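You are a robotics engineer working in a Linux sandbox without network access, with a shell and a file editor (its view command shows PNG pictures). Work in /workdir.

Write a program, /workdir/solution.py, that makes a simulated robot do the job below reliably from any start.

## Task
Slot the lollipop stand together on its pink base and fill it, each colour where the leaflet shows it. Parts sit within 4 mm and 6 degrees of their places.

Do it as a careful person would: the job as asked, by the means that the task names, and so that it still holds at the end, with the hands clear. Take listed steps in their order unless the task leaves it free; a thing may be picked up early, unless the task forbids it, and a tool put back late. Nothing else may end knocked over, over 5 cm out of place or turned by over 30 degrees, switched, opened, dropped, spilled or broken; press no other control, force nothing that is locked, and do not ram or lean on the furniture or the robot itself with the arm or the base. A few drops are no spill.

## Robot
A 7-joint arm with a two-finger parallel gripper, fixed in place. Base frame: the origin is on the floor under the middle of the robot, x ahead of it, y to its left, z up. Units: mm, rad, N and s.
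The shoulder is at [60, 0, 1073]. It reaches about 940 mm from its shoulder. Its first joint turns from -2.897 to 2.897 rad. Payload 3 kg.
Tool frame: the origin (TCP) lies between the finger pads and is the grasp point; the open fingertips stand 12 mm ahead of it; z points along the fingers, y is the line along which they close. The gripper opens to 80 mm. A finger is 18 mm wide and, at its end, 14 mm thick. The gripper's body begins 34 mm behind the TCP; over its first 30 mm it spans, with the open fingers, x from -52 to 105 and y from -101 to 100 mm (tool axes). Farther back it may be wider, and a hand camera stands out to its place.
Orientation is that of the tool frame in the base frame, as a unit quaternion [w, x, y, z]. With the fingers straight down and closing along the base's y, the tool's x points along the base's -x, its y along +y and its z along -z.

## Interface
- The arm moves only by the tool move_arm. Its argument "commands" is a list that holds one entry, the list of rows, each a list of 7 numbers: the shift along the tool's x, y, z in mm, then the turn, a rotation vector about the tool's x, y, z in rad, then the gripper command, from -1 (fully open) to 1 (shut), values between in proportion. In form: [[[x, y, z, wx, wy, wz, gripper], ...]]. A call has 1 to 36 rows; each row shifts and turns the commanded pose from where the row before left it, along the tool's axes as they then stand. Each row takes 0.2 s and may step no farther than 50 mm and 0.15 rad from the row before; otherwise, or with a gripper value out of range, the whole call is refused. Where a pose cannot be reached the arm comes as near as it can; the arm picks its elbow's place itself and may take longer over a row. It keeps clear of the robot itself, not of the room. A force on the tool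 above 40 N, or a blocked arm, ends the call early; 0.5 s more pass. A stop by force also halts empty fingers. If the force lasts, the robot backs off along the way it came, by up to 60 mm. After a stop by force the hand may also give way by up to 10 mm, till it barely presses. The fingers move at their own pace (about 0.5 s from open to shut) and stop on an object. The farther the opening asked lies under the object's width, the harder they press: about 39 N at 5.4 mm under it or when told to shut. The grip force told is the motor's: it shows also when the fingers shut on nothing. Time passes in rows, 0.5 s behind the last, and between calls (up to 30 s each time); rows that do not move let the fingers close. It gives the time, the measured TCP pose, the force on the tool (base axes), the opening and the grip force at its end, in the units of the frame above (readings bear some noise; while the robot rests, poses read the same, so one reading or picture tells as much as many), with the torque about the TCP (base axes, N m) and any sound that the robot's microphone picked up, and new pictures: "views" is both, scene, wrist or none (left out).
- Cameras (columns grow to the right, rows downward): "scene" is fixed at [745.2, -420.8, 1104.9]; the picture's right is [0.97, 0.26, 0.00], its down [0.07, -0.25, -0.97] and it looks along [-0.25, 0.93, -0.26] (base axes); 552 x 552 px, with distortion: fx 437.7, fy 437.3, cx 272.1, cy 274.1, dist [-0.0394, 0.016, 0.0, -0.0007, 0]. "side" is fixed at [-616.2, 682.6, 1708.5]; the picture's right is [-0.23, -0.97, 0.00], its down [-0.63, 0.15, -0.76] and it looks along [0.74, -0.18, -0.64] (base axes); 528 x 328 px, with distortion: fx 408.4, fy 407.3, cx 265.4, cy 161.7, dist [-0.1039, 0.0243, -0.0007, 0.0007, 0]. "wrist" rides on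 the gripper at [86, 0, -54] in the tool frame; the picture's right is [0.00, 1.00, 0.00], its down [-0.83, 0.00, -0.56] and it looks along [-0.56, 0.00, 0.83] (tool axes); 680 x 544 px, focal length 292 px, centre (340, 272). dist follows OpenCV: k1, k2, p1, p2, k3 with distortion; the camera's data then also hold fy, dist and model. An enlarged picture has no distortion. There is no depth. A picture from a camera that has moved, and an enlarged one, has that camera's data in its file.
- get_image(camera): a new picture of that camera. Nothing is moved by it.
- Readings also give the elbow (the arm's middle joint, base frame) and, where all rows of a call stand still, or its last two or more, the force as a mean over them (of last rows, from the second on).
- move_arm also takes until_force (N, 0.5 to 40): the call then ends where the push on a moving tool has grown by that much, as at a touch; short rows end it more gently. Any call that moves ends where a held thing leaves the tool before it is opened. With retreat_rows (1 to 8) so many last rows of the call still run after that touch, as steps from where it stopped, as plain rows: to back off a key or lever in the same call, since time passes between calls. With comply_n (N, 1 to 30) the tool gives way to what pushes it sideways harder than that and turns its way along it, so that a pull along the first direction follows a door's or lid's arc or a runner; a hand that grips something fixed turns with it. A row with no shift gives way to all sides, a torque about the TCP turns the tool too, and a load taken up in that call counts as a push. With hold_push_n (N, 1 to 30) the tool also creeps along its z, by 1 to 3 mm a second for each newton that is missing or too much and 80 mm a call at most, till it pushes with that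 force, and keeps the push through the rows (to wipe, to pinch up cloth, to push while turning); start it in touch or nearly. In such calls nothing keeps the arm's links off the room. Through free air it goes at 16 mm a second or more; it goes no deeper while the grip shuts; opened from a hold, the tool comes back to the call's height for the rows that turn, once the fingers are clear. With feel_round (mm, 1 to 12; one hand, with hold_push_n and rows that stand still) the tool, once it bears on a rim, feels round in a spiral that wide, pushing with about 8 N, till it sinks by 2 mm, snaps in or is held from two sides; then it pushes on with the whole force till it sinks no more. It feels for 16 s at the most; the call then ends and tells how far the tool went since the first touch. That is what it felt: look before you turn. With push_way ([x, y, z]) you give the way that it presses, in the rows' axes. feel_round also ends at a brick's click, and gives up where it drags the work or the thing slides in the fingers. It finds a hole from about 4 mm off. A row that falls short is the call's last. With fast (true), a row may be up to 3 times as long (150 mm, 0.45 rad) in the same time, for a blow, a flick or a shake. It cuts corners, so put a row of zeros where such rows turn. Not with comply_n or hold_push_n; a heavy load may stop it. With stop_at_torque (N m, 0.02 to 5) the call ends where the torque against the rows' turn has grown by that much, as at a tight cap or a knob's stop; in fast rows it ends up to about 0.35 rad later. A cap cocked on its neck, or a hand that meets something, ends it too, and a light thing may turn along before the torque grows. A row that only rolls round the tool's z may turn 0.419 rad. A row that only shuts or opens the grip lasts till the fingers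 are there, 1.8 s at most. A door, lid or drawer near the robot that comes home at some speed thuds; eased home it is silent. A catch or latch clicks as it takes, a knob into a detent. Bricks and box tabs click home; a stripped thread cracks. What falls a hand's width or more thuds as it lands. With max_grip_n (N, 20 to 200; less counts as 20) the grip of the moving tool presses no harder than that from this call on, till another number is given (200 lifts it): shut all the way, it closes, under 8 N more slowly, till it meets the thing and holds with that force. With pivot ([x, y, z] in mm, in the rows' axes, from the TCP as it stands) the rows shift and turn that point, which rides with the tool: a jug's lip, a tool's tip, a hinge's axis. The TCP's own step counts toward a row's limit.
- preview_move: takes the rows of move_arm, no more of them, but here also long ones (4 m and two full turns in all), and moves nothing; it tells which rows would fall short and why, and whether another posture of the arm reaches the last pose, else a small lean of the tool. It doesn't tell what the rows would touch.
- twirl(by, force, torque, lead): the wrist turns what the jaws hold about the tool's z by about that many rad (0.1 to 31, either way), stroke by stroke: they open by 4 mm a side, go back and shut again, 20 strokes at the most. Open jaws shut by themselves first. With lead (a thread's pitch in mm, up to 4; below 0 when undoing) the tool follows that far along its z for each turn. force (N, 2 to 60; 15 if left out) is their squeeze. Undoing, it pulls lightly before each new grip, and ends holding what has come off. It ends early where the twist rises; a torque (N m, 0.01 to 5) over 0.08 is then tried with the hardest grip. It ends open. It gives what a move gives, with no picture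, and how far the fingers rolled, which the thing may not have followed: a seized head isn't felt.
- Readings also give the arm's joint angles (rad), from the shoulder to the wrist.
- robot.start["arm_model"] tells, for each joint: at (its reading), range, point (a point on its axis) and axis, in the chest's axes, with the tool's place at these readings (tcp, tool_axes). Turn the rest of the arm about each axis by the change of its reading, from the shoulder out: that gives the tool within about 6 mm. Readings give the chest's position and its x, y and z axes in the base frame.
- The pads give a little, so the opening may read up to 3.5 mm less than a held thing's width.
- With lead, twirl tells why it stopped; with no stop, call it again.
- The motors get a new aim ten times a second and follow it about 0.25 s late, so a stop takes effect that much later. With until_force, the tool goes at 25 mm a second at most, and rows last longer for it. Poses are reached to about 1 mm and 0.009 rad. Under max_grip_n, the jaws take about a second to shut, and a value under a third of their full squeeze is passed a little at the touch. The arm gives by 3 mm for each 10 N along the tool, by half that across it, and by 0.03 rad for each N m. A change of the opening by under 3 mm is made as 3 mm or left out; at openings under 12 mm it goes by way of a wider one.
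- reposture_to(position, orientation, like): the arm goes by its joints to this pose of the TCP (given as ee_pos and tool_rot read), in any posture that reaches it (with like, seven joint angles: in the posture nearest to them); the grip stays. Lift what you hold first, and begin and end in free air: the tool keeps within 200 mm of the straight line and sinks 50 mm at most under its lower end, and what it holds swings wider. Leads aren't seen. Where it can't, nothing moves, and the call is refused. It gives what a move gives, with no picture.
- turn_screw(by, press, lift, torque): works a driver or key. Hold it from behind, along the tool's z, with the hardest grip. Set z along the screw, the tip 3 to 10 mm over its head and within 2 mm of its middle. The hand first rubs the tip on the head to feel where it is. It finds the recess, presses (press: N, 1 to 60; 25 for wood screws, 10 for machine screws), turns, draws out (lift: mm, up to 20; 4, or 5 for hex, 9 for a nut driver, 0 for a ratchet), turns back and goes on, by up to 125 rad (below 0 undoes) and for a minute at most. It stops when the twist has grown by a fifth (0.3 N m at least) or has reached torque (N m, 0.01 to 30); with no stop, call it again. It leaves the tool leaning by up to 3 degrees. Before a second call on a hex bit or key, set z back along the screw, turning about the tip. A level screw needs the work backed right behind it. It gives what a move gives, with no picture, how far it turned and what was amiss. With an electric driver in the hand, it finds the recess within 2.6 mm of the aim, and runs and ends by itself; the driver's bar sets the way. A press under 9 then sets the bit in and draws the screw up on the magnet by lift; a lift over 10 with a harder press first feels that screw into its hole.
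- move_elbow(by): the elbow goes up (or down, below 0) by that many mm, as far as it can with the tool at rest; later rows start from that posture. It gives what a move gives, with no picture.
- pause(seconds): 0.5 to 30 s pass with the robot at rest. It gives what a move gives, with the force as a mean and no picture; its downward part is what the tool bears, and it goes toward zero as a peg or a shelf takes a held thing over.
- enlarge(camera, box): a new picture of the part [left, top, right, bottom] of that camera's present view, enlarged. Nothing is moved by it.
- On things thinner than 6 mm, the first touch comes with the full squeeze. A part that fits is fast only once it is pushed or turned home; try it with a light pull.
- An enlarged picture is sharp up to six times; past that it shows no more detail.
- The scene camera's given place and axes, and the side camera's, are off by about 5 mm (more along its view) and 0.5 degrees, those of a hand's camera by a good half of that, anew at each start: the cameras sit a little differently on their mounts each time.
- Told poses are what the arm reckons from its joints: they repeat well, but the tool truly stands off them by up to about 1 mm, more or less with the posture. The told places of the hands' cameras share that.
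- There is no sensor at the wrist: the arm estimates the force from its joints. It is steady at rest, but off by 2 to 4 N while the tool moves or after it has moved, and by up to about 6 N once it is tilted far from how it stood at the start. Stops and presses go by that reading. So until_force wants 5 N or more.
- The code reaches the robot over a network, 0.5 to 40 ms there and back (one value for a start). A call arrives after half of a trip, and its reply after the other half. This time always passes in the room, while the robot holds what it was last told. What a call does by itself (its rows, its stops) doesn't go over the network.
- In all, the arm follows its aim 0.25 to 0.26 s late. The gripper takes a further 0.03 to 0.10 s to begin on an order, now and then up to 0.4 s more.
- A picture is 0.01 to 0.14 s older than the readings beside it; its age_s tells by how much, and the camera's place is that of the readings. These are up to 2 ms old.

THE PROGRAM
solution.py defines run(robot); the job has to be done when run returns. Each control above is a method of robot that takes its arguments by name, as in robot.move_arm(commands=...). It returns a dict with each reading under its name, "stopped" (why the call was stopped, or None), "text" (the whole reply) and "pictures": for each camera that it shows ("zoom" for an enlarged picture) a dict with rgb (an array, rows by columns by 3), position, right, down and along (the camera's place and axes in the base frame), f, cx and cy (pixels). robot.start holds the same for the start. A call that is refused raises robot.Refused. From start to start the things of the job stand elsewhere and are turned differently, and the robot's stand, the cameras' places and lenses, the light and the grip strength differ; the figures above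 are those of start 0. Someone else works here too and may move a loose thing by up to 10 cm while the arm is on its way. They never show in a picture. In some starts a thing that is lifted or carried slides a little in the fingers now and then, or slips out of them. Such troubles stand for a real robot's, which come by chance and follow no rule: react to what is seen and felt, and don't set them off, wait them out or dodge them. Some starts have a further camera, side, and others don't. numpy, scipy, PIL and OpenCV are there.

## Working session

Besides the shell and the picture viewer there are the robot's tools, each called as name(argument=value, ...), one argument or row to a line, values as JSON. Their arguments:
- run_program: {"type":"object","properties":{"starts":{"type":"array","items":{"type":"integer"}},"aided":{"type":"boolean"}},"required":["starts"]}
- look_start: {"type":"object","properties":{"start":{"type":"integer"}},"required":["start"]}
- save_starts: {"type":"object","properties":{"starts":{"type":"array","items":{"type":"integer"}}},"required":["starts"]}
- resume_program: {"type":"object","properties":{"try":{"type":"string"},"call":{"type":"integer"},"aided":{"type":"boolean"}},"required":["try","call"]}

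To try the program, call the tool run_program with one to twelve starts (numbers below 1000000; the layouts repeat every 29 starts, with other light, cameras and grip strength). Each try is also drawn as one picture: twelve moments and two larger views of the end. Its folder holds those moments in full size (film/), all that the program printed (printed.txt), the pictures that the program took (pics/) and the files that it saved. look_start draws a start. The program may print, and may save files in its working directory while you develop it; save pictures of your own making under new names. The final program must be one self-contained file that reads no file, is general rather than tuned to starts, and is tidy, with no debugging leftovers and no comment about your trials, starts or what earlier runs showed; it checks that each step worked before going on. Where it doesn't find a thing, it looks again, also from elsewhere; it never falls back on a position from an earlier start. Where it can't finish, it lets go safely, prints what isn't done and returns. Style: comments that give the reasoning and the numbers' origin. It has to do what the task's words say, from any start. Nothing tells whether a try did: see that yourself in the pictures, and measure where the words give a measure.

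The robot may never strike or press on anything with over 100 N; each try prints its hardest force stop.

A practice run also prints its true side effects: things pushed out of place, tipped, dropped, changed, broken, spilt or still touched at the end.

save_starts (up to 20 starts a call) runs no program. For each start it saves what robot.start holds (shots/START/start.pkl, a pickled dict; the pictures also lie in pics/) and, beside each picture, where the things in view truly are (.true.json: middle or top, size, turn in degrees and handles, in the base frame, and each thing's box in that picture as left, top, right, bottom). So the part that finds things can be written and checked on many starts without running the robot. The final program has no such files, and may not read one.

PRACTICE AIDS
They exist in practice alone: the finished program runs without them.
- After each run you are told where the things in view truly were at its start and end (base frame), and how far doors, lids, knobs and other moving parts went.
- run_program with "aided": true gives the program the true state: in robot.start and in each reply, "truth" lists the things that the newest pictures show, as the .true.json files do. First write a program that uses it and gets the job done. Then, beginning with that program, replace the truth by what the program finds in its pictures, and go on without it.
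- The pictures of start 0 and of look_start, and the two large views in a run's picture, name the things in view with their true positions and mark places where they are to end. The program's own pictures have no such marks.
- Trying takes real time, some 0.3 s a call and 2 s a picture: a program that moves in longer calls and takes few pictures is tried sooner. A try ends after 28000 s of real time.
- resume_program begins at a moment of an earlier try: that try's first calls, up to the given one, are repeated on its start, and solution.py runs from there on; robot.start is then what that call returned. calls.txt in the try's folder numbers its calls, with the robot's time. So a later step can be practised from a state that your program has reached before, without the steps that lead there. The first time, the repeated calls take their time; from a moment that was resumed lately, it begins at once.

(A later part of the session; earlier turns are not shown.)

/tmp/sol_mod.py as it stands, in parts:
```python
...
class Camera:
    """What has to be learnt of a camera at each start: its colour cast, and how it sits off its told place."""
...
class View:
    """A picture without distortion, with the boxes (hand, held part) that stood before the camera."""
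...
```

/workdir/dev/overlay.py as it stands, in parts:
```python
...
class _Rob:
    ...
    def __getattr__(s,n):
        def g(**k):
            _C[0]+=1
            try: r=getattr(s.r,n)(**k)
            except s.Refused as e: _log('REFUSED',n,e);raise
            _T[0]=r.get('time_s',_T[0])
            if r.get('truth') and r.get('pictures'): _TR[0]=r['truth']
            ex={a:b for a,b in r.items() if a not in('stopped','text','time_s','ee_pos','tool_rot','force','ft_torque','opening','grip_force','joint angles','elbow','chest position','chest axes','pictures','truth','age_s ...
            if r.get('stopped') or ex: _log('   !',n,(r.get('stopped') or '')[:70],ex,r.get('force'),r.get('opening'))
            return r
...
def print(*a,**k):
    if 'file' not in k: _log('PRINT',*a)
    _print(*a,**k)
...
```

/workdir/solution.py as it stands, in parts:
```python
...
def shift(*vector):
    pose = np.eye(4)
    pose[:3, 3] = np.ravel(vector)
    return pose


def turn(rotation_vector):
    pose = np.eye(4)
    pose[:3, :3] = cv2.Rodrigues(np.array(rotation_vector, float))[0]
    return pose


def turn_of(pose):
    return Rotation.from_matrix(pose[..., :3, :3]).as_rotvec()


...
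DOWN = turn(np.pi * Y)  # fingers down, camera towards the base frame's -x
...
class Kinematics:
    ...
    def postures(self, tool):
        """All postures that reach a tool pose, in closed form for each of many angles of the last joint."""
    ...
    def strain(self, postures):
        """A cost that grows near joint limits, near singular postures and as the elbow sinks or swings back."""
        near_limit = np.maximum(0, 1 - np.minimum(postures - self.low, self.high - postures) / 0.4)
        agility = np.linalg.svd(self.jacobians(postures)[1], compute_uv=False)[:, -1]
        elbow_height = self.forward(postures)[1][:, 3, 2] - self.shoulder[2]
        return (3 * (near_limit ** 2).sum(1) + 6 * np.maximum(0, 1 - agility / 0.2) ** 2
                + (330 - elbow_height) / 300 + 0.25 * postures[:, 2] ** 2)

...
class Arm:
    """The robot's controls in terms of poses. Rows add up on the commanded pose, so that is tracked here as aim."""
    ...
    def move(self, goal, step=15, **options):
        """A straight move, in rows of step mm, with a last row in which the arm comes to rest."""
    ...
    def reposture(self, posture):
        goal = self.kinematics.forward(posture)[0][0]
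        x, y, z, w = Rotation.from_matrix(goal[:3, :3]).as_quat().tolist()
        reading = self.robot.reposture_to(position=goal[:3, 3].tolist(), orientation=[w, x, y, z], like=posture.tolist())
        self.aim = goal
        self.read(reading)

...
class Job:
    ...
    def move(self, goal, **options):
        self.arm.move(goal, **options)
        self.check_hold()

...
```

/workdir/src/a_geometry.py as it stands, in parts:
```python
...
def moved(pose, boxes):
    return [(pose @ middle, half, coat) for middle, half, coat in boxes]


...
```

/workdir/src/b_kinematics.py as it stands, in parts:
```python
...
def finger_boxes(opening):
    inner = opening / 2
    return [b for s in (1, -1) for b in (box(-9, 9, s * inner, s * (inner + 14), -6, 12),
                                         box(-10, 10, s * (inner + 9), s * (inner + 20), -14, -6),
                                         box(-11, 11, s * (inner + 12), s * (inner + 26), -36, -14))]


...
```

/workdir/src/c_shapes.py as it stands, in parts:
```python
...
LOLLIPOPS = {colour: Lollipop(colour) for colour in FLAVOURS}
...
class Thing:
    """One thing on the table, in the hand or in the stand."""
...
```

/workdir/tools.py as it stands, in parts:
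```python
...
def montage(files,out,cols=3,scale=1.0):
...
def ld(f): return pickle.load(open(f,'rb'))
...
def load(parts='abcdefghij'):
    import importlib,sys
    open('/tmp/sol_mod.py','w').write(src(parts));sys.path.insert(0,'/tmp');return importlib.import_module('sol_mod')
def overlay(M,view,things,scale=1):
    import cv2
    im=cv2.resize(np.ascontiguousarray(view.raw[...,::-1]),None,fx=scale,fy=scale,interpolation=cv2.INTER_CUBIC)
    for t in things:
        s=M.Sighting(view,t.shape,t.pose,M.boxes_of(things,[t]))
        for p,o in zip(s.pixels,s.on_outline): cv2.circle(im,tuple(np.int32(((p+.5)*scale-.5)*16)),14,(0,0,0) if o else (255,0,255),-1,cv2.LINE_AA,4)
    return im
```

```bash
cd /workdir; head -120 runs/010_start18/log.txt | cut -c1-170
```

```text
    1 c1      ! move_arm  {"joints allow a turn about the tool's z of": [1.396, -4.189]} [0.2, 0.1, -0.1] 80.0
    1 c2      ! get_image  {'taken': ''} None None
    3 c4      ! get_image  {'taken': ''} None None
    6 c7      ! get_image  {'taken': ''} None None
    9 c9      ! get_image  {'taken': ''} None None
   10 c11     ! get_image  {'taken': ''} None None
   12 c13     ! get_image  {'taken': ''} None None
   16 c16     ! get_image  {'taken': ''} None None
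   20 c19     ! get_image  {'taken': ''} None None
   24 c22     ! get_image  {'taken': ''} None None
   24 c22  found 15 missing [] cpu 18
   24 c22  cam [-0.6 -0.3  0.9] table 740.8 ['g', 'r', 'y', 'r', 'y', 'g']
   24 c22  LAY yellow lollipop
   24 c22  TAKE yellow lollipop [765.9 175.5 753.7] cost 2.8 gap 40 rise 40 z [ 1.5 -1.4 -9.8] cpu 21
   44 c23     ! move_arm  {"joints allow a turn about the tool's z of": [3.491, -2.094]} [-0.6, 0.3, -0.1] 40.2
   51 c28     ! get_image  {'taken': ''} None None
   51 c28      fit yellow 1 v [10] sup 0.89 col 0.74 n 64 d [-0.1 -0.2 -0.4] [-0.6 -0.4 -0.4] err [0.4 0.7 1.5] 81
   53 c29     ! move_arm  {"joints allow a turn about the tool's z of": [1.396, -5.236]} [-0.8, -0.3, 1.4] 40.2
   53 c29        steer [ 0.4 -0.6  0.5] [ 0.8 -1.3  2.6] F [-0.8 -0.3  1.4]
   53 c30     ! get_image  {'taken': ''} None None
   53 c30      fit yellow 1 v [11] sup 0.56 col 0.76 n 64 d [ 0.  -0.1 -0.6] [-0.6 -0.4 -0.3] err [0.4 0.6 1.1] 81
   55 c31     ! move_arm  {"joints allow a turn about the tool's z of": [1.396, -5.236]} [0.0, -0.6, 1.2] 40.2
   55 c31        steer [0.4 0.6 0.1] [ 2.2 -0.2 -1.1] F [ 0.  -0.6  1.2]
   56 c32     ! move_arm  {"joints allow a turn about the tool's z of": [1.396, -5.236]} [0.0, -0.6, 1.3] 25.7
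   58 c33     ! move_arm  {"joints allow a turn about the tool's z of": [1.396, -5.236]} [-1.0, 1.2, -0.1] 25.7
   58 c34     ! get_image  {'taken': ''} None None
   58 c34      fit yellow 1 v [12] sup 0.84 col 0.78 n 53 d [0.5 1.1 1.4] [ 0.3 -0.5  0.7] err [ 1.2  0.8 -0.4] 83
   62 c36     ! move_arm  {"joints allow a turn about the tool's z of": [0.524, -5.934]} [0.4, 0.1, -0.2] 25.7
   64 c37     ! move_arm  {"joints allow a turn about the tool's z of": [0.524, -5.934]} [-0.9, -0.4, 0.5] 25.7
   64 c37        steer [ 0.1 -0.2 -0.6] [0.4 2.  0.7] F [-0.9 -0.4  0.5]
   64 c37  RELEASE [-0.9 -0.4  0.5]
   65 c38     ! move_arm  {"joints allow a turn about the tool's z of": [0.524, -5.934]} [-1.0, -0.4, 0.6] 39.8
   67 c39     ! move_arm  {"joints allow a turn about the tool's z of": [0.524, -5.934]} [-1.4, 0.5, 0.1] 39.8
   67 c39  laid True
   67 c39  TAKE side [579.1 665.5 747.1] cost 1.3 gap 47 rise 40 z [ 2.1  0.1 -9.8] cpu 21
   68 c40     ! move_arm  {"joints allow a turn about the tool's z of": [0.524, -5.934]} [-1.4, 0.6, 0.1] 46.8
   72 c43     ! get_image  {'taken': ''} None None
   72 c43      fit side 1 v [13] sup 0.93 col 1.00 n 447 d [-0.7 -0.3 -0.2] [ 0.   0.1 -0.2] err [-0.4  0.2  1.4] 0
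   75 c44     ! move_arm  {"joints allow a turn about the tool's z of": [1.222, -4.887]} [-1.4, -0.5, 1.7] 46.8
   75 c44        steer [-0.1  0.5 -0. ] [0.9 6.5 2.3] F [-1.4 -0.5  1.7]
   75 c45     ! get_image  {'taken': ''} None None
   75 c45      fit side 1 v [14] sup 0.97 col 0.99 n 446 d [ 0.1 -0.3 -0.3] [-0.   0.1  0. ] err [-0.3 -0.   1.1] 0
   77 c46     ! move_arm  {"joints allow a turn about the tool's z of": [1.222, -4.887]} [-1.6, -0.7, 2.0] 46.8
   77 c46        steer [-0.3 -0.1 -0.2] [-0.9 -1.7  1.7] F [-1.6 -0.7  2. ]
   78 c47     ! move_arm  {"joints allow a turn about the tool's z of": [1.222, -4.887]} [-0.8, -0.5, 1.7] 32.4
   80 c48     ! move_arm  {"joints allow a turn about the tool's z of": [1.222, -4.712]} [-1.9, -0.4, -1.0] 32.4
   80 c49     ! get_image  {'taken': ''} None None
   80 c49      fit side 1 v [15] sup 0.79 col 0.98 n 470 d [ 0.1  0.1 -0.1] [ 0.  -0.2  0. ] err [-0.2  0.9  0.1] 0
   80 c49  SEAT left side
   87 c55     ! get_image  {'taken': ''} None None
   87 c55      fit side 1 v [16] sup 0.89 col 0.76 n 471 d [ 0.7 -0.1  0.2] [ 0.  -0.2  0.1] err [-0.1 -0.3  0.9] 0
   87 c55      fit base 1 v [16] sup 1.00 col 1.00 n 101 d [-0.2 -0.4 -0.8] [ 0.1 -0.   0. ] err [0.2 1.1 0. ] 0
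   87 c55    misfit [ 0.2  1.9 40.8] [ 0.1  1.9 41.6]
   89 c56     ! move_arm  {"joints allow a turn about the tool's z of": [3.491, -3.142]} [-1.0, 0.0, 0.4] 32.4
   89 c56        steer [ 0.3  0.2 -0.4] [-0.1  2.6  1. ] F [-1.   0.   0.4]
   90 c57     ! move_arm  {"joints allow a turn about the tool's z of": [3.491, -3.142]} [-1.5, -0.8, 1.2] 32.4
   90 c57        steer [ 0.2  0.5 -0.2] [1.3 4.  1.2] F [-1.5 -0.8  1.2]
   91 c58     ! move_arm  {"joints allow a turn about the tool's z of": [3.491, -3.142]} [-0.5, 0.6, 0.0] 32.4
   91 c58        steer [-0.9 -0.2  0.4] [-1.5 -7.3 -0. ] F [-0.5  0.6  0. ]
   91 c59     ! get_image  {'taken': ''} None None
   91 c59      fit side 1 v [17] sup 0.82 col 0.81 n 472 d [-0.5 -0.1 -0.3] [-0.1  0.2 -0. ] err [0.6 0.5 0.5] 0
   91 c59      fit base 1 v [17] sup 1.00 col 1.00 n 68 d [-0.3 -0.1 -0.5] [-0.   0.1  0. ] err [-0.   1.  -0.5] 0
   91 c59    misfit [ 0.5 -0.2 18. ] [ 0.6 -0.2 18.7]
   93 c60     ! move_arm  {"joints allow a turn about the tool's z of": [3.491, -3.142]} [-1.0, -0.1, 1.9] 32.4
   93 c60        steer [0.7 0.1 0.2] [-1.8  4.2  0.4] F [-1.  -0.1  1.9]
   95 c61     ! move_arm  {"joints allow a turn about the tool's z of": [3.491, -3.142]} [-2.5, -0.3, 7.9] 32.4
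   95 c61        steer [0.1 0.6 3.8] [-3.2  2.8  0.3] F [-2.5 -0.3  7.9]
   95 c62     ! get_image  {'taken': ''} None None
   95 c62      fit side 1 v [18] sup 0.88 col 0.78 n 437 d [ 0.1 -0.2  0.2] [-0.  0.  0.] err [0.3 0.  0.3] 0
   95 c62      fit base 1 v [18] sup 1.00 col 0.99 n 75 d [ 0.2 -0.4  0.2] [-0.  -0.   0.1] err [ 0.1  0.6 -0.3] 0
   95 c62    misfit [-0.3 -0.2  1.3] [-0.1 -0.2  0.8]
   95 c62  RELEASE [-2.5 -0.3  7.9]
   97 c63     ! move_arm  {"joints allow a turn about the tool's z of": [3.491, -3.142]} [-1.6, 0.6, 1.3] 47.6
  100 c64     ! move_arm  {"joints allow a turn about the tool's z of": [3.316, -3.142]} [-0.4, 0.1, 1.2] 47.6
  100 c64  TAKE side [624.9 586.2 747.1] cost 3.4 gap 47 rise 40 z [ 4.1  0.  -9.1] cpu 22
  100 c65     ! move_arm  {"joints allow a turn about the tool's z of": [3.316, -3.142]} [-0.4, 0.1, 1.2] 47.6
  103 c68     ! get_image  {'taken': ''} None None
  103 c68      fit side 1 v [19] sup 0.90 col 0.98 n 426 d [ 0.  -0.5 -0.3] [ 0.4 -0.2  0.4] err [0.2 0.  1.2] 0
  106 c69     ! move_arm  {"joints allow a turn about the tool's z of": [4.538, -1.571]} [-2.7, -1.5, 1.9] 47.6
  106 c69        steer [ 0.4  0.1 -1.1] [ 1.6 -1.7 -1.9] F [-2.7 -1.5  1.9]
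  106 c70     ! get_image  {'taken': ''} None None
  106 c70      fit side 1 v [20] sup 0.85 col 0.98 n 443 d [ 0.1  0.2 -0.5] [-0.   0.   0.1] err [0.3 0.2 0.7] 0
  108 c71     ! move_arm  {"joints allow a turn about the tool's z of": [4.363, -1.571]} [-1.6, 0.9, 1.5] 47.6
  108 c71        steer [-0.2 -0.6  0.4] [ 1.6 -1.7 -3.2] F [-1.6  0.9  1.5]
  109 c72     ! move_arm  {"joints allow a turn about the tool's z of": [4.363, -1.571]} [-1.3, 0.4, 1.3] 32.4
  111 c73     ! move_arm  {"joints allow a turn about the tool's z of": [4.363, -1.571]} [-1.2, -0.3, 0.4] 32.4
  111 c74     ! get_image  {'taken': ''} None None
  111 c74      fit side 1 v [21] sup 0.81 col 0.93 n 466 d [-0.1 -0.6 -0.1] [-0.  -0.1  0. ] err [0.2 0.2 0.1] 0
  111 c74  SEAT right side
  117 c79     ! get_image  {'taken': ''} None None
  117 c79      fit side 1 v [22] sup 0.99 col 0.98 n 467 d [0.1 0.9 0.3] [ 0.3 -0.  -0.1] err [0.1 0.  0.3] 0
  117 c79      fit base 1 v [22] sup 0.84 col 0.95 n 200 d [-0.2  0.8  0.1] [ 0.1  0.  -0.1] err [-0.   1.4 -0.2] 0
  117 c79    misfit [-0.1  0.3 40.4] [-0.3  0.3 40.2]
  118 c80     ! move_arm  {"joints allow a turn about the tool's z of": [3.665, -2.967]} [-0.2, 1.1, 0.3] 32.4
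  118 c80        steer [-0.   0.2  0.3] [2.5 1.6 1.7] F [-0.2  1.1  0.3]
  119 c81     ! move_arm  {"joints allow a turn about the tool's z of": [3.665, -2.967]} [-0.7, -0.6, -0.1] 32.4
  119 c81        steer [0.1 0.1 0.2] [2.5 1.6 1.7] F [-0.7 -0.6 -0.1]
  120 c82     ! move_arm  {"joints allow a turn about the tool's z of": [3.665, -2.967]} [-0.2, -1.3, -1.5] 32.4
  120 c82        steer [-0.   0.2  0.3] [-6.4 -6.3 -8.2] F [-0.2 -1.3 -1.5]
  120 c83     ! get_image  {'taken': ''} None None
  120 c83      fit side 1 v [23] sup 0.98 col 0.97 n 468 d [ 0.  -0.3 -0.1] [-0.  -0.   0.2] err [ 0.1 -0.1  0.9] 0
  120 c83      fit base 1 v [23] sup 0.89 col 0.92 n 179 d [-0.2  0.6 -0.2] [-0.  0. -0.] err [-0.2  2.  -0.4] 0
  120 c83    misfit [ 1.1  1.3 17.6] [ 1.6  1.2 18.5]
  122 c84     ! move_arm  {"joints allow a turn about the tool's z of": [3.665, -2.967]} [-0.2, -0.3, 0.9] 32.4
  122 c84        steer [-0.2 -0.3 -0.7] [ 1.6 -0.2  6.3] F [-0.2 -0.3  0.9]
  122 c85     ! move_arm  {"joints allow a turn about the tool's z of": [3.665, -2.967]} [0.2, 1.4, 1.8] 32.4
  122 c85        steer [ 0.   0.6 -0.3] [-5.6 -0.9 -3.6] F [0.2 1.4 1.8]
  123 c86     ! move_arm  {"joints allow a turn about the tool's z of": [3.665, -2.967]} [-1.9, 0.4, -0.6] 32.4
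  123 c86        steer [-0.2 -0.5  0.6] [ 4.3 -2.5 -4.8] F [-1.9  0.4 -0.6]
  123 c87     ! get_image  {'taken': ''} None None
  123 c87      fit side 1 v [24] sup 0.98 col 0.97 n 467 d [-0.3 -0.1  0.2] [-0.1  0.1 -0.1] err [0.2 0.7 0.5] 0
  123 c87      fit base 1 v [24] sup 0.91 col 0.97 n 186 d [-0.2 -0.4  0.2] [ 0.2 -0.   0.1] err [-0.4  1.6 -0.2] 0
  123 c87    misfit [-1.2 -0.1 18.8] [-0.2 -0.1 18.9]
  125 c88     ! move_arm  {"joints allow a turn about the tool's z of": [3.665, -2.967]} [-1.5, 0.4, -0.3] 32.4
  125 c88        steer [0.2 0.5 0.1] [-0.9  6.9  2.6] F [-1.5  0.4 -0.3]
  126 c89     ! move_arm  {"joints allow a turn about the tool's z of": [3.665, -2.967]} [-0.7, 1.7, 0.5] 32.4
  126 c89        steer [-0.3 -0.6 -0.8] [-2.2 -0.6  1.2] F [-0.7  1.7  0.5]
  127 c90     ! move_arm  {"joints allow a turn about the tool's z of": [3.665, -2.967]} [-0.5, 0.7, 0.6] 32.4
  127 c90        steer [-0.1  0.5  0.8] [-0.8 -2.   1.5] F [-0.5  0.7  0.6]
  127 c91     ! get_image  {'taken': ''} None None
```

```bash
cd /workdir; sed -i "s/ and 'mean' not in a}/ and 'mean' not in a and 'joints allow' not in a and a!='taken'}/" dev/overlay.py
cat >> tools.py <<'E'
def run_dir(s): return sorted(glob.glob(f'/workdir/runs/*_start{s}'))[-1] if '_' not in str(s) else f'/workdir/runs/{s}'
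def logged(M,s,n):
    import cv2
    D=ld(f'{run_dir(s)}/v{n:03d}.pkl');cam=M.Camera();cam.gains,cam.offset=D['gains'],D['offset']
    v=M.View(dict(D['pic'],rgb=cv2.imdecode(D['png'],1)),cam,M.moved(D['tool'],[M.PALM]+M.finger_boxes(D['opening'])))
    sh={x.name:x for x in [M.BASE,M.SIDE,M.RAIL,M.CARD,M.HOLDER,M.BLOCK,M.LEAFLET,*M.LOLLIPOPS.values()]}
    th=[M.Thing(sh[a],p) for a,p,h in D['things']];D['held']=next((t for t,x in zip(th,D['things']) if x[2]),None)
    return v,th,D
E
cat > show.py <<'E'
import sys;from tools import *
import cv2
M=load();s=sys.argv[1];ims=[];sc=1.0
for a in sys.argv[2:]:
    if a.startswith('x'): sc=float(a[1:]);continue
    v,th,D=logged(M,s,int(a.rstrip('r')));im=overlay(M,v,[] if a.endswith('r') else th,sc);cv2.putText(im,a,(5,20),0,.7,(0,255,255),2);ims.append(im)
montage(ims,'v/m.png',max(1,int(2100/(680*sc))))
E
grep -v -e '!' -e steer -e fit.[sb] runs/010_start18/log.txt | sed -n 14,50p | cut -c1-170; python3 show.py 18 17 18 22 25 26 28
```

```text
   95 c62    misfit [-0.3 -0.2  1.3] [-0.1 -0.2  0.8]
   95 c62  RELEASE [-2.5 -0.3  7.9]
  100 c64  TAKE side [624.9 586.2 747.1] cost 3.4 gap 47 rise 40 z [ 4.1  0.  -9.1] cpu 22
  111 c74  SEAT right side
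  117 c79    misfit [-0.1  0.3 40.4] [-0.3  0.3 40.2]
  120 c83    misfit [ 1.1  1.3 17.6] [ 1.6  1.2 18.5]
  123 c87    misfit [-1.2 -0.1 18.8] [-0.2 -0.1 18.9]
  127 c91    misfit [-0.2  0.3 18.5] [-0.5  0.3 18.9]
  132 c94    misfit [ 0.4 -0.5  2.3] [ 0.3 -0.5  2. ]
  136 c98    misfit [-0.6  0.7 18.3] [-0.7  0.7 18.4]
  139 c102   misfit [-0.1  0.2 18.1] [-0.5  0.2 18.4]
  144 c105   misfit [0.4 0.2 2.1] [0.3 0.2 2. ]
  148 c109   misfit [-0.4  0.3 18.1] [-0.3  0.3 18.2]
  152 c112   misfit [ 0.5 -0.6  1.9] [ 0.5 -0.6  2.1]
  156 c116   misfit [ 1.2 -0.7 17.5] [ 1.  -0.7 17.6]
  159 c120   misfit [ 0.6 -0.3 18.8] [ 0.3 -0.3 18.8]
  162 c124   misfit [ 0.1  0.4 18.3] [-0.1  0.4 18.8]
  167 c127   misfit [ 0.5 -0.4  3. ] [ 0.5 -0.4  2.4]
  168 c128 PRINT Trying again: it does not go in
  168 c128 SEAT right side
  169 c130   misfit [-1.   0.5 39.6] [-0.5  0.5 40.3]
  173 c134   misfit [-0.4 -0.7 18.4] [-1.4 -0.7 18.4]
  176 c138   misfit [ 0.8  0.5 18.4] [ 0.5  0.5 18.5]
  179 c142   misfit [ 1.5 -0.2 16.9] [ 1.4 -0.2 17. ]
  184 c145   misfit [ 0.5 -0.6  3.8] [ 0.6 -0.7  2.6]
  188 c149   misfit [ 0.9  0.5 19. ] [-0.1  0.5 19.1]
  191 c153   misfit [-0.2 -0.5 17. ] [-0.1 -0.5 17.1]
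  196 c156   misfit [0.6 0.6 2.8] [0.6 0.6 3. ]
  199 c160   misfit [-0.3 -0.8 18.7] [-0.6 -0.8 18.2]
  204 c163   misfit [0.6 0.  2.2] [1.3 0.  2.4]
  208 c167   misfit [-0.2  0.2 17.6] [-0.7  0.2 18.3]
  212 c170   misfit [ 0.8 -0.2  2.6] [ 0.5 -0.2  2.5]
  214 c171 PRINT Trying again: it does not go in
  214 c171 SEAT right side
  215 c173   misfit [-0.3 -0.8 40.2] [-0.1 -0.8 40.1]
  218 c177   misfit [-0.5  0.3 17.7] [-0.7  0.3 17.6]
  223 c180   misfit [ 0.7 -0.2  2.7] [ 0.6 -0.2  2.5]
```

View /workdir/v/m.png

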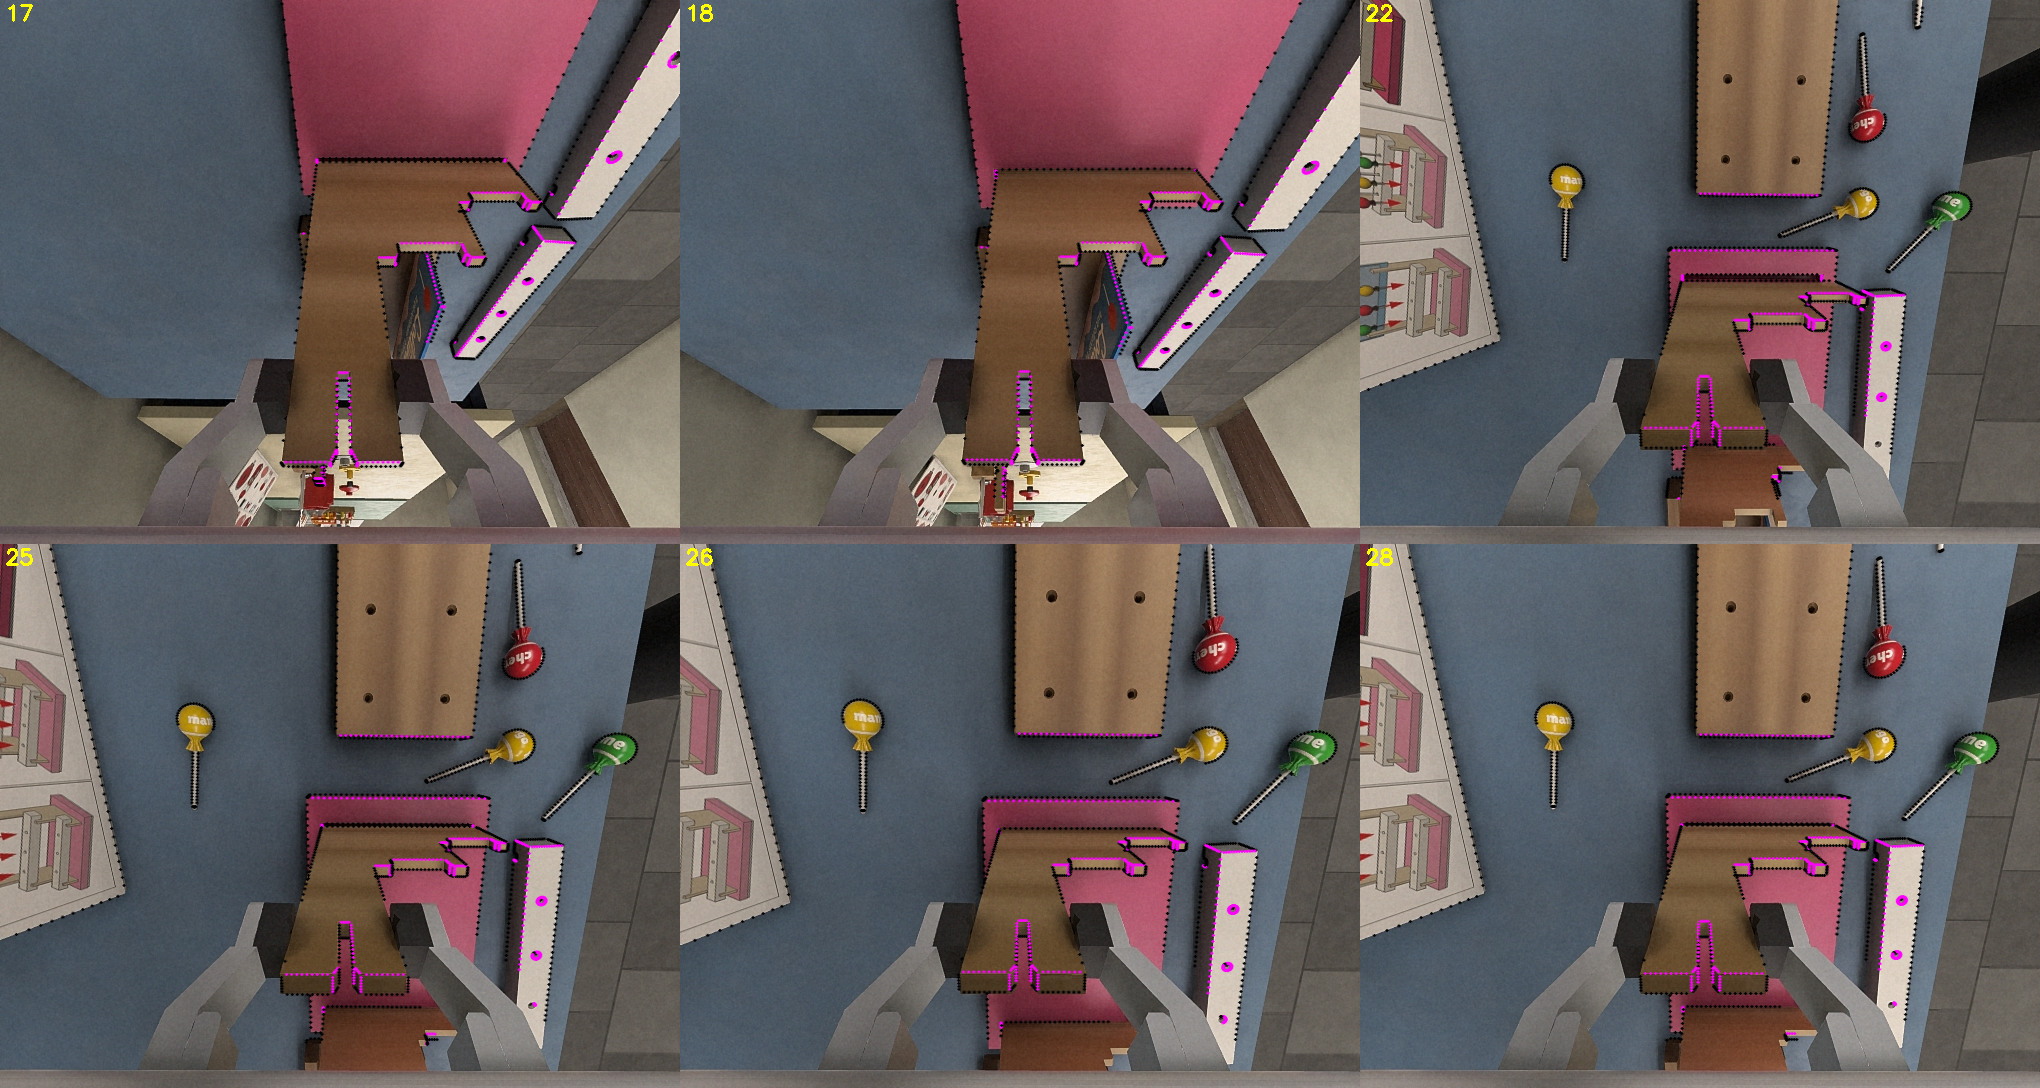

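```bash
cd /workdir; grep -v -e 'joints allow.*\] [0-9.]*$' -e get_image runs/010_start18/log.txt | sed -n 88,112p | cut -c1-170; grep -c stopped runs/010_start18/log.txt; python3 - <<'E'
from tools import *
for n in range(16,34):
    D=ld(f'runs/010_start18/v{n:03d}.pkl');print(n,[(t['centre'],t['yaw'],t['tilt']) for t in D['truth'] if 'side' in t['name'] or 'base' in t['name']])
E
```

```text
  148 c109     fit side 1 v [30] sup 0.98 col 0.98 n 467 d [ 0.3 -0.5  0.2] [-0.1 -0.   0.1] err [ 0.1 -0.   0.2] 1
  148 c109     fit base 1 v [30] sup 0.97 col 0.97 n 185 d [-0.1 -0.1 -0. ] [0.1 0.  0. ] err [-0.3  1.6 -0.5] 0
  148 c109   misfit [-0.4  0.3 18.1] [-0.3  0.3 18.2]
  150 c110       steer [ 0.7 -0.1  0.4] [-2.  -1.7  1.6] F [-0.4 -0.3  0.3]
  152 c111       steer [-0.8  0.1  5.4] [-4.8 -1.7  1.6] F [-0.8 -0.9  0.8]
  152 c112     fit side 1 v [31] sup 0.98 col 0.97 n 434 d [ 0.2  0.  -0.3] [-0.1  0.  -0.1] err [0.3 0.5 0.1] 0
  152 c112     fit base 1 v [31] sup 0.97 col 0.98 n 189 d [ 0.2 -0.2  0.2] [ 0.1 -0.   0. ] err [-0.1  1.4 -0.4] 0
  152 c112   misfit [ 0.5 -0.6  1.9] [ 0.5 -0.6  2.1]
  154 c113       steer [-0.1  0.5 -0.1] [-2.8 -0.2 -1.6] F [-1.2  0.5 -0.6]
  155 c114       steer [ 0.7 -0.2  0.4] [ 4.5 -1.3  0. ] F [ 0.3 -0.7 -0.2]
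  156 c115       steer [-0.4 -0.1 -0. ] [-4.1  1.2 -1.9] F [-0.3 -0.5  0.4]
  156 c116     fit side 1 v [32] sup 0.98 col 0.99 n 468 d [0.  0.1 0.1] [ 0.  -0.1  0.2] err [0.5 0.1 0.2] 0
  156 c116     fit base 1 v [32] sup 0.97 col 0.95 n 186 d [ 0.1  0.6 -0.1] [-0.4  0.   0. ] err [ 0.   2.  -0.4] 0
  156 c116   misfit [ 1.2 -0.7 17.5] [ 1.  -0.7 17.6]
  158 c117       steer [-0.4  0.4 -0.2] [ 3.4 -0.5  0.8] F [-1.3 -0.5 -1.9]
  158 c118       steer [ 0.6 -0.3 -0.1] [ 3.4 -0.5  0.8] F [0.5 0.9 0.1]
  159 c119       steer [-0.1 -0.1  0.5] [-6.5 -1.6  2.5] F [-0.8  1.2 -0.9]
  159 c120     fit side 1 v [33] sup 0.98 col 0.97 n 467 d [-0.4  0.2  0.1] [ 0.1  0.1 -0.1] err [-0.2  0.1  0.1] 0
  159 c120     fit base 1 v [33] sup 0.97 col 0.98 n 185 d [-0.1 -0.3  0.2] [ 0.3  0.1 -0.1] err [-0.1  1.7 -0.2] 0
  159 c120   misfit [ 0.6 -0.3 18.8] [ 0.3 -0.3 18.8]
  161 c121       steer [-0.5  0.5 -0.9] [-0.8 -2.1  1.7] F [-0.2 -0.1 -1.3]
  162 c122       steer [ 0.1 -0.6  0.5] [ 0.5  6.5 -5.8] F [-0.1 -0.4  0. ]
  162 c123       steer [-0.   0.3  0.1] [-0.8 -2.1  1.7] F [-0.1 -0.5 -0.3]
  162 c124     fit side 1 v [34] sup 0.98 col 0.98 n 467 d [ 0.1 -0.3 -0.1] [-0.1 -0.   0. ] err [ 0.2 -0.2  0.3] 0
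  162 c124     fit base 1 v [34] sup 0.97 col 0.97 n 183 d [-0.1 -0.1 -0.5] [0.1 0.1 0. ] err [-0.2  1.5 -0.7] 0
16
16 [([561.0, 358.0, 752.0], 90.0, 0), ([562.0, 451.0, 878.0], 0.0, 0), ([625.0, 586.0, 833.0], 91.0, 0)]
17 [([561.0, 358.0, 752.0], 90.0, 0), ([559.0, 450.0, 855.0], 0.0, 0), ([625.0, 586.0, 833.0], 91.0, 0)]
18 [([561.0, 358.0, 752.0], 90.0, 0), ([560.0, 451.0, 838.0], 0.0, 0), ([625.0, 586.0, 833.0], 91.0, 0)]
19 [([561.0, 358.0, 752.0], 90.0, 0), ([559.0, 445.0, 837.0], 0.0, 4), ([625.0, 586.0, 833.0], 91.0, 0)]
20 [([561.0, 358.0, 752.0], 90.0, 0), ([559.0, 445.0, 837.0], 0.0, 4), ([625.0, 586.0, 833.0], 91.0, 0)]
21 [([561.0, 358.0, 752.0], 90.0, 0), ([559.0, 445.0, 837.0], 0.0, 4), ([625.0, 586.0, 874.0], 91.0, 0)]
22 [([561.0, 358.0, 752.0], 90.0, 0), ([559.0, 445.0, 837.0], 0.0, 4), ([562.0, 267.0, 877.0], 1.0, 0)]
23 [([561.0, 358.0, 752.0], 90.0, 0), ([559.0, 445.0, 837.0], 0.0, 4), ([562.0, 267.0, 854.0], 0.0, 0)]
24 [([561.0, 358.0, 752.0], 90.0, 0), ([559.0, 445.0, 837.0], 0.0, 4), ([561.0, 267.0, 855.0], 0.0, 0)]
25 [([561.0, 358.0, 752.0], 90.0, 0), ([559.0, 445.0, 837.0], 0.0, 4), ([561.0, 267.0, 855.0], 1.0, 0)]
26 [([561.0, 358.0, 752.0], 90.0, 0), ([559.0, 445.0, 837.0], 0.0, 4), ([561.0, 267.0, 838.0], 0.0, 0)]
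27 [([561.0, 358.0, 752.0], 90.0, 0), ([559.0, 445.0, 837.0], 0.0, 4), ([562.0, 267.0, 854.0], 0.0, 1)]
28 [([561.0, 358.0, 752.0], 90.0, 0), ([559.0, 445.0, 837.0], 0.0, 4), ([562.0, 267.0, 854.0], 1.0, 0)]
29 [([561.0, 358.0, 752.0], 90.0, 0), ([559.0, 444.0, 837.0], 0.0, 4), ([562.0, 266.0, 838.0], 0.0, 1)]
30 [([561.0, 358.0, 752.0], 90.0, 0), ([559.0, 444.0, 837.0], 0.0, 4), ([562.0, 267.0, 854.0], 0.0, 1)]
31 [([561.0, 358.0, 752.0], 90.0, 0), ([559.0, 444.0, 837.0], 0.0, 4), ([561.0, 266.0, 838.0], 0.0, 0)]
32 [([561.0, 358.0, 752.0], 90.0, 0), ([559.0, 444.0, 837.0], 0.0, 4), ([561.0, 266.0, 854.0], 0.0, 0)]
33 [([561.0, 358.0, 752.0], 90.0, 0), ([559.0, 444.0, 837.0], 0.0, 4), ([562.0, 267.0, 855.0], 0.0, 0)]
```

```bash
cd /workdir; python3 - <<'E'
from tools import *
for f in ('in_side1','in_side-1','hover_rail80','in_rail80','in_rail35','in_card','stand'):
    D=ld(f'runs/007_start5/{f}.pkl');print(f,[(t['centre'],t['yaw'],t['tilt']) for t in D['truth'] if 'side' in t['name']])
E
cat src/[a-f]*.py > solution.py; cat >> solution.py <<'E'
def run(robot):
    np.set_printoptions(precision=1,suppress=True,linewidth=220)
    L=open('log.txt','w')
    a=Arm(robot);K=a.kinematics
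    T=shift(560,330,1060)@turn(.9*Z)@turn(.2*Y)@DOWN;Q=K.postures(T);a.reposture(Q[np.argmin(K.strain(Q))]);T=a.aim
    def go(tag,G,**k):
        a.move(G,**k);print(tag,'cmd',G[:3,3]-T[:3,3],turn_of(G@inv(T))*1e3,'err',a.tool[:3,3]-G[:3,3],turn_of(a.tool@inv(G))*1e3,np.int32(np.round(a.posture*1e3)),file=L,flush=True)
    R=lambda v:shift(T[:3,3])@turn(v)@shift(-T[:3,3])@T
    go('rest',T);go('rest',T)
    for k in range(1,12): go('x',shift(.25*k*X)@T)
    for k in range(1,12): go('rx',R(.002*k*X))
    go('back',T)
    for k in range(1,6): go('z',shift(-3*k*Z)@T)
    for d in (X,-X,Z,Z):
        go('away',shift(10*d)@T);go('back',T)
    for d in (X,-X,X,X):
        go('away',R(.05*d));go('back',T)
E
```

```text
in_side1 [([613.0, 302.0, 837.0], 40.0, 0), ([406.0, 566.0, 833.0], 151.0, 0)]
in_side-1 [([613.0, 301.0, 837.0], 40.0, 0), ([494.0, 441.0, 837.0], 40.0, 0)]
hover_rail80 [([613.0, 301.0, 837.0], 40.0, 0), ([493.0, 442.0, 837.0], 41.0, 0)]
in_rail80 [([613.0, 301.0, 837.0], 40.0, 0), ([492.0, 443.0, 837.0], 41.0, 1)]
in_rail35 [([613.0, 301.0, 837.0], 41.0, 1), ([490.0, 446.0, 837.0], 41.0, 4)]
in_card [([613.0, 301.0, 837.0], 41.0, 0), ([489.0, 446.0, 837.0], 41.0, 4)]
stand [([613.0, 301.0, 837.0], 41.0, 0), ([489.0, 446.0, 837.0], 41.0, 4)]
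```

run_program(
  starts=[18],
  aided=true,
)

```text
start 18: the program ran to its end; ended at 45 s after 47 calls; force stops 0; side effects: none; picture: runs/011_start18/film.png
truly, at the start (base frame, mm): stand base middle [561.0, 358.0, 752.0], turned 90.0 degrees; stepped side middle [579.0, 665.0, 833.0], turned -89.0 degrees; stepped side middle [625.0, 586.0, 833.0], turned 91.0 degrees; drilled rail middle [424.0, 629.0, 751.0], turned 86.0 degrees; drilled rail middle [423.0, 389.0, 751.0], turned -87.0 degrees; header card middle [536.0, 623.0, 792.0], turned -89.0 degrees; red lollipop middle [724.0, -67.0, 748.0], turned 140.0 degrees; yellow lollipop middle [748.0, 201.0, 748.0], turned 30.0 degrees; green lollipop middle [430.0, 2.0, 748.0], turned 5.0 degrees; green lollipop middle [396.0, 224.0, 748.0], turned -33.0 degrees; red lollipop middle [468.0, 97.0, 748.0], turned -177.0 degrees; yellow lollipop middle [491.0, 209.0, 748.0], turned -64.0 degrees; drilled block middle [560.0, 100.0, 754.0], turned -90.0 degrees; panel holder middle [580.0, 625.0, 753.0], turned -89.0 degrees
truly, at the end (base frame, mm): stand base middle [561.0, 358.0, 752.0], turned 90.0 degrees; stepped side middle [579.0, 665.0, 833.0], turned -89.0 degrees; stepped side middle [625.0, 586.0, 833.0], turned 91.0 degrees; drilled rail middle [424.0, 629.0, 751.0], turned 86.0 degrees; drilled rail middle [423.0, 389.0, 751.0], turned -87.0 degrees; header card middle [536.0, 623.0, 792.0], turned -89.0 degrees; red lollipop middle [724.0, -67.0, 748.0], turned 140.0 degrees; yellow lollipop middle [748.0, 201.0, 748.0], turned 30.0 degrees; green lollipop middle [430.0, 2.0, 748.0], turned 5.0 degrees; green lollipop middle [396.0, 224.0, 748.0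], turned -33.0 degrees; red lollipop middle [468.0, 97.0, 748.0], turned -177.0 degrees; yellow lollipop middle [491.0, 209.0, 748.0], turned -64.0 degrees; drilled block middle [560.0, 100.0, 754.0], turned -90.0 degrees; panel holder middle [580.0, 625.0, 753.0], turned -89.0 degrees
```

```bash
cd /workdir; cat runs/011_start18/log.txt
```

```text
rest cmd [0. 0. 0.] [-0. -0.  0.] err [ 0.2  0.3 -0.1] [-3.7  0.6  0.5] [ 618  281  -16 1691  -58 1363 -283]
rest cmd [0. 0. 0.] [-0. -0.  0.] err [ 0.2  0.3 -0.1] [-3.7  0.6  0.5] [ 618  281  -16 1691  -58 1363 -283]
x cmd [0.2 0.  0. ] [-0. -0.  0.] err [-0.1  0.3 -0.1] [-3.7  0.6  0.5] [ 618  281  -16 1691  -58 1363 -283]
x cmd [0.5 0.  0. ] [-0. -0.  0.] err [-0.3  0.3 -0.1] [-3.7  0.6  0.5] [ 618  281  -16 1691  -58 1363 -283]
x cmd [0.8 0.  0. ] [-0. -0.  0.] err [ 0.3  0.2 -0.2] [-3.7  0.6  0.5] [ 616  283  -17 1688  -58 1363 -283]
x cmd [1. 0. 0.] [-0. -0.  0.] err [ 0.1  0.3 -0.1] [-3.7  0.6  0.5] [ 616  283  -17 1688  -58 1363 -283]
x cmd [1.2 0.  0. ] [-0. -0.  0.] err [-0.2  0.3 -0.1] [-3.7  0.6  0.5] [ 616  283  -17 1688  -58 1363 -283]
x cmd [1.5 0.  0. ] [-0. -0.  0.] err [-0.4  0.3 -0.1] [-3.7  0.6  0.5] [ 616  283  -17 1688  -58 1363 -283]
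x cmd [1.8 0.  0. ] [-0. -0.  0.] err [ 0.5  0.1 -0.1] [-3.7  0.6  0.5] [ 616  286  -17 1684  -58 1365 -284]
x cmd [2. 0. 0.] [-0. -0.  0.] err [0.3 0.1 0. ] [-3.7  0.6  0.5] [ 616  286  -17 1684  -58 1365 -284]
x cmd [2.2 0.  0. ] [-0. -0.  0.] err [0.  0.1 0. ] [-3.7  0.6  0.5] [ 616  286  -17 1684  -58 1365 -284]
x cmd [2.5 0.  0. ] [-0. -0.  0.] err [-0.2  0.1  0. ] [-3.7  0.6  0.5] [ 616  286  -17 1684  -58 1365 -284]
x cmd [2.8 0.  0. ] [-0. -0.  0.] err [ 0.4 -0.1  0. ] [-3.7  0.6  0.5] [ 614  288  -17 1681  -58 1365 -286]
rx cmd [0. 0. 0.] [ 2. -0.  0.] err [ 0.8  0.1 -0.4] [-5.7  0.6  0.5] [ 616  281  -16 1691  -58 1361 -283]
rx cmd [0. 0. 0.] [ 4. -0.  0.] err [ 0.9  0.  -0.3] [ 2.  -1.3  0.1] [ 614  278  -16 1698  -52 1353 -286]
rx cmd [0. 0. 0.] [ 6. -0.  0.] err [ 0.9  0.  -0.4] [ 0.  -1.3  0.1] [ 614  278  -16 1698  -52 1353 -286]
rx cmd [0. 0. 0.] [8. 0. 0.] err [ 0.9  0.  -0.4] [-2.  -1.3  0.1] [ 614  278  -16 1698  -52 1353 -286]
rx cmd [0. 0. 0.] [10. -0.  0.] err [ 0.9  0.  -0.4] [-4.  -1.3  0. ] [ 614  278  -16 1698  -52 1353 -286]
rx cmd [0. 0. 0.] [12.  0.  0.] err [ 0.3  0.3 -0.6] [ 1.3 -2.2  1.5] [ 613  272  -14 1705  -45 1344 -290]
rx cmd [0. 0. 0.] [14. -0.  0.] err [ 0.3  0.2 -0.6] [-0.7 -2.2  1.5] [ 613  272  -16 1705  -45 1344 -290]
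rx cmd [0. 0. 0.] [16. -0.  0.] err [ 0.3  0.2 -0.6] [-2.7 -2.2  1.5] [ 613  272  -16 1705  -45 1344 -290]
rx cmd [0. 0. 0.] [18. -0.  0.] err [ 0.3  0.2 -0.6] [-4.7 -2.2  1.5] [ 613  272  -16 1705  -45 1344 -290]
rx cmd [0. 0. 0.] [20. -0.  0.] err [ 0.4  0.2 -0.6] [-6.7 -2.2  1.5] [ 613  272  -16 1705  -45 1344 -290]
rx cmd [0. 0. 0.] [22. -0.  0.] err [ 0.3  0.1 -0.6] [ 1.2 -4.3  0.1] [ 609  269  -14 1712  -40 1335 -293]
back cmd [0. 0. 0.] [-0. -0.  0.] err [ 0.4  0.2 -0.8] [-3.9  0.5 -1.3] [ 616  281  -16 1693  -58 1361 -281]
z cmd [ 0.  0. -3.] [-0. -0.  0.] err [ 0.4  0.4 -0.3] [-3.7  0.6  0.5] [ 616  283  -14 1696  -58 1354 -281]
z cmd [ 0.  0. -6.] [-0. -0.  0.] err [ 0.5  0.4 -0.8] [-3.7  0.6  0.5] [ 614  286  -14 1702  -58 1347 -281]
z cmd [ 0.  0. -9.] [-0. -0.  0.] err [ 0.3  0.5 -0.2] [-3.7  0.6  0.5] [ 614  288  -14 1705  -58 1342 -281]
z cmd [  0.   0. -12.] [-0. -0.  0.] err [0.4 0.3 0.1] [-3.7  0.6  0.5] [ 614  290  -14 1710  -59 1335 -279]
z cmd [  0.   0. -15.] [-0. -0.  0.] err [ 0.5  0.3 -0.4] [-3.7  0.6  0.5] [ 614  291  -14 1716  -59 1326 -279]
away cmd [10.  0.  0.] [-0. -0.  0.] err [ 0.3  0.5 -0.3] [-3.7  0.6  0.5] [ 607  309  -16 1653  -59 1374 -291]
back cmd [0. 0. 0.] [-0. -0.  0.] err [ 0.1  0.2 -0.1] [-2.9 -1.2  0.6] [ 613  279  -10 1693  -59 1361 -281]
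away cmd [-10.   0.   0.] [-0. -0.  0.] err [ 0.5  0.3 -0.3] [-2.9 -1.2  0.6] [ 618  255   -7 1730  -59 1351 -271]
back cmd [0. 0. 0.] [-0. -0.  0.] err [-0.2  0.5 -0.2] [-3.7  0.6  0.5] [ 611  281   -9 1691  -59 1363 -279]
away cmd [ 0.  0. 10.] [-0. -0.  0.] err [-0.   0.5 -0.1] [-2.9 -1.2  0.6] [ 611  274   -9 1676  -59 1384 -281]
back cmd [0. 0. 0.] [-0. -0.  0.] err [0.1 0.7 0.1] [-3.7  0.6  0.5] [ 609  281   -7 1691  -59 1363 -279]
away cmd [ 0.  0. 10.] [-0. -0.  0.] err [-0.   0.4 -0.2] [-2.9 -1.2  0.6] [ 609  274   -7 1676  -59 1384 -281]
back cmd [0. 0. 0.] [-0. -0.  0.] err [-0.   0.6  0.1] [-3.7  0.6  0.5] [ 607  281   -5 1691  -61 1363 -279]
away cmd [0. 0. 0.] [50.  0.  0.] err [0.5 0.7 0.1] [ 1.  -1.9 -0. ] [ 592  260   -2 1724  -21 1318 -307]
back cmd [0. 0. 0.] [-0. -0.  0.] err [0.3 0.1 0.2] [ 0.6 -3.9  0.6] [ 606  276   -3 1698  -61 1354 -281]
away cmd [0. 0. 0.] [-50.  -0.   0.] err [0.4 0.3 0.3] [1.2 1.5 1.4] [ 618  300   -5 1662  -94 1403 -260]
back cmd [0. 0. 0.] [-0. -0.  0.] err [0.1 0.3 0. ] [-3.8 -3.8  0.9] [ 606  279   -3 1695  -63 1360 -279]
away cmd [0. 0. 0.] [50.  0.  0.] err [ 0.5  0.2 -0.2] [-1.6 -0.8  2.8] [ 590  262    0 1723  -23 1319 -307]
back cmd [0. 0. 0.] [-0. -0.  0.] err [ 0.4  0.7 -0.3] [ 5.3 -3.9  2.1] [ 602  278    0 1698  -59 1353 -281]
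away cmd [0. 0. 0.] [50.  0.  0.] err [0.5 0.5 0.6] [-4.2  0.1  2.9] [ 590  262    2 1719  -24 1325 -305]
back cmd [0. 0. 0.] [-0. -0.  0.] err [ 0.5  0.2 -0.1] [ 0.7 -3.6  3.3] [ 602  279    0 1695  -61 1356 -281]
```

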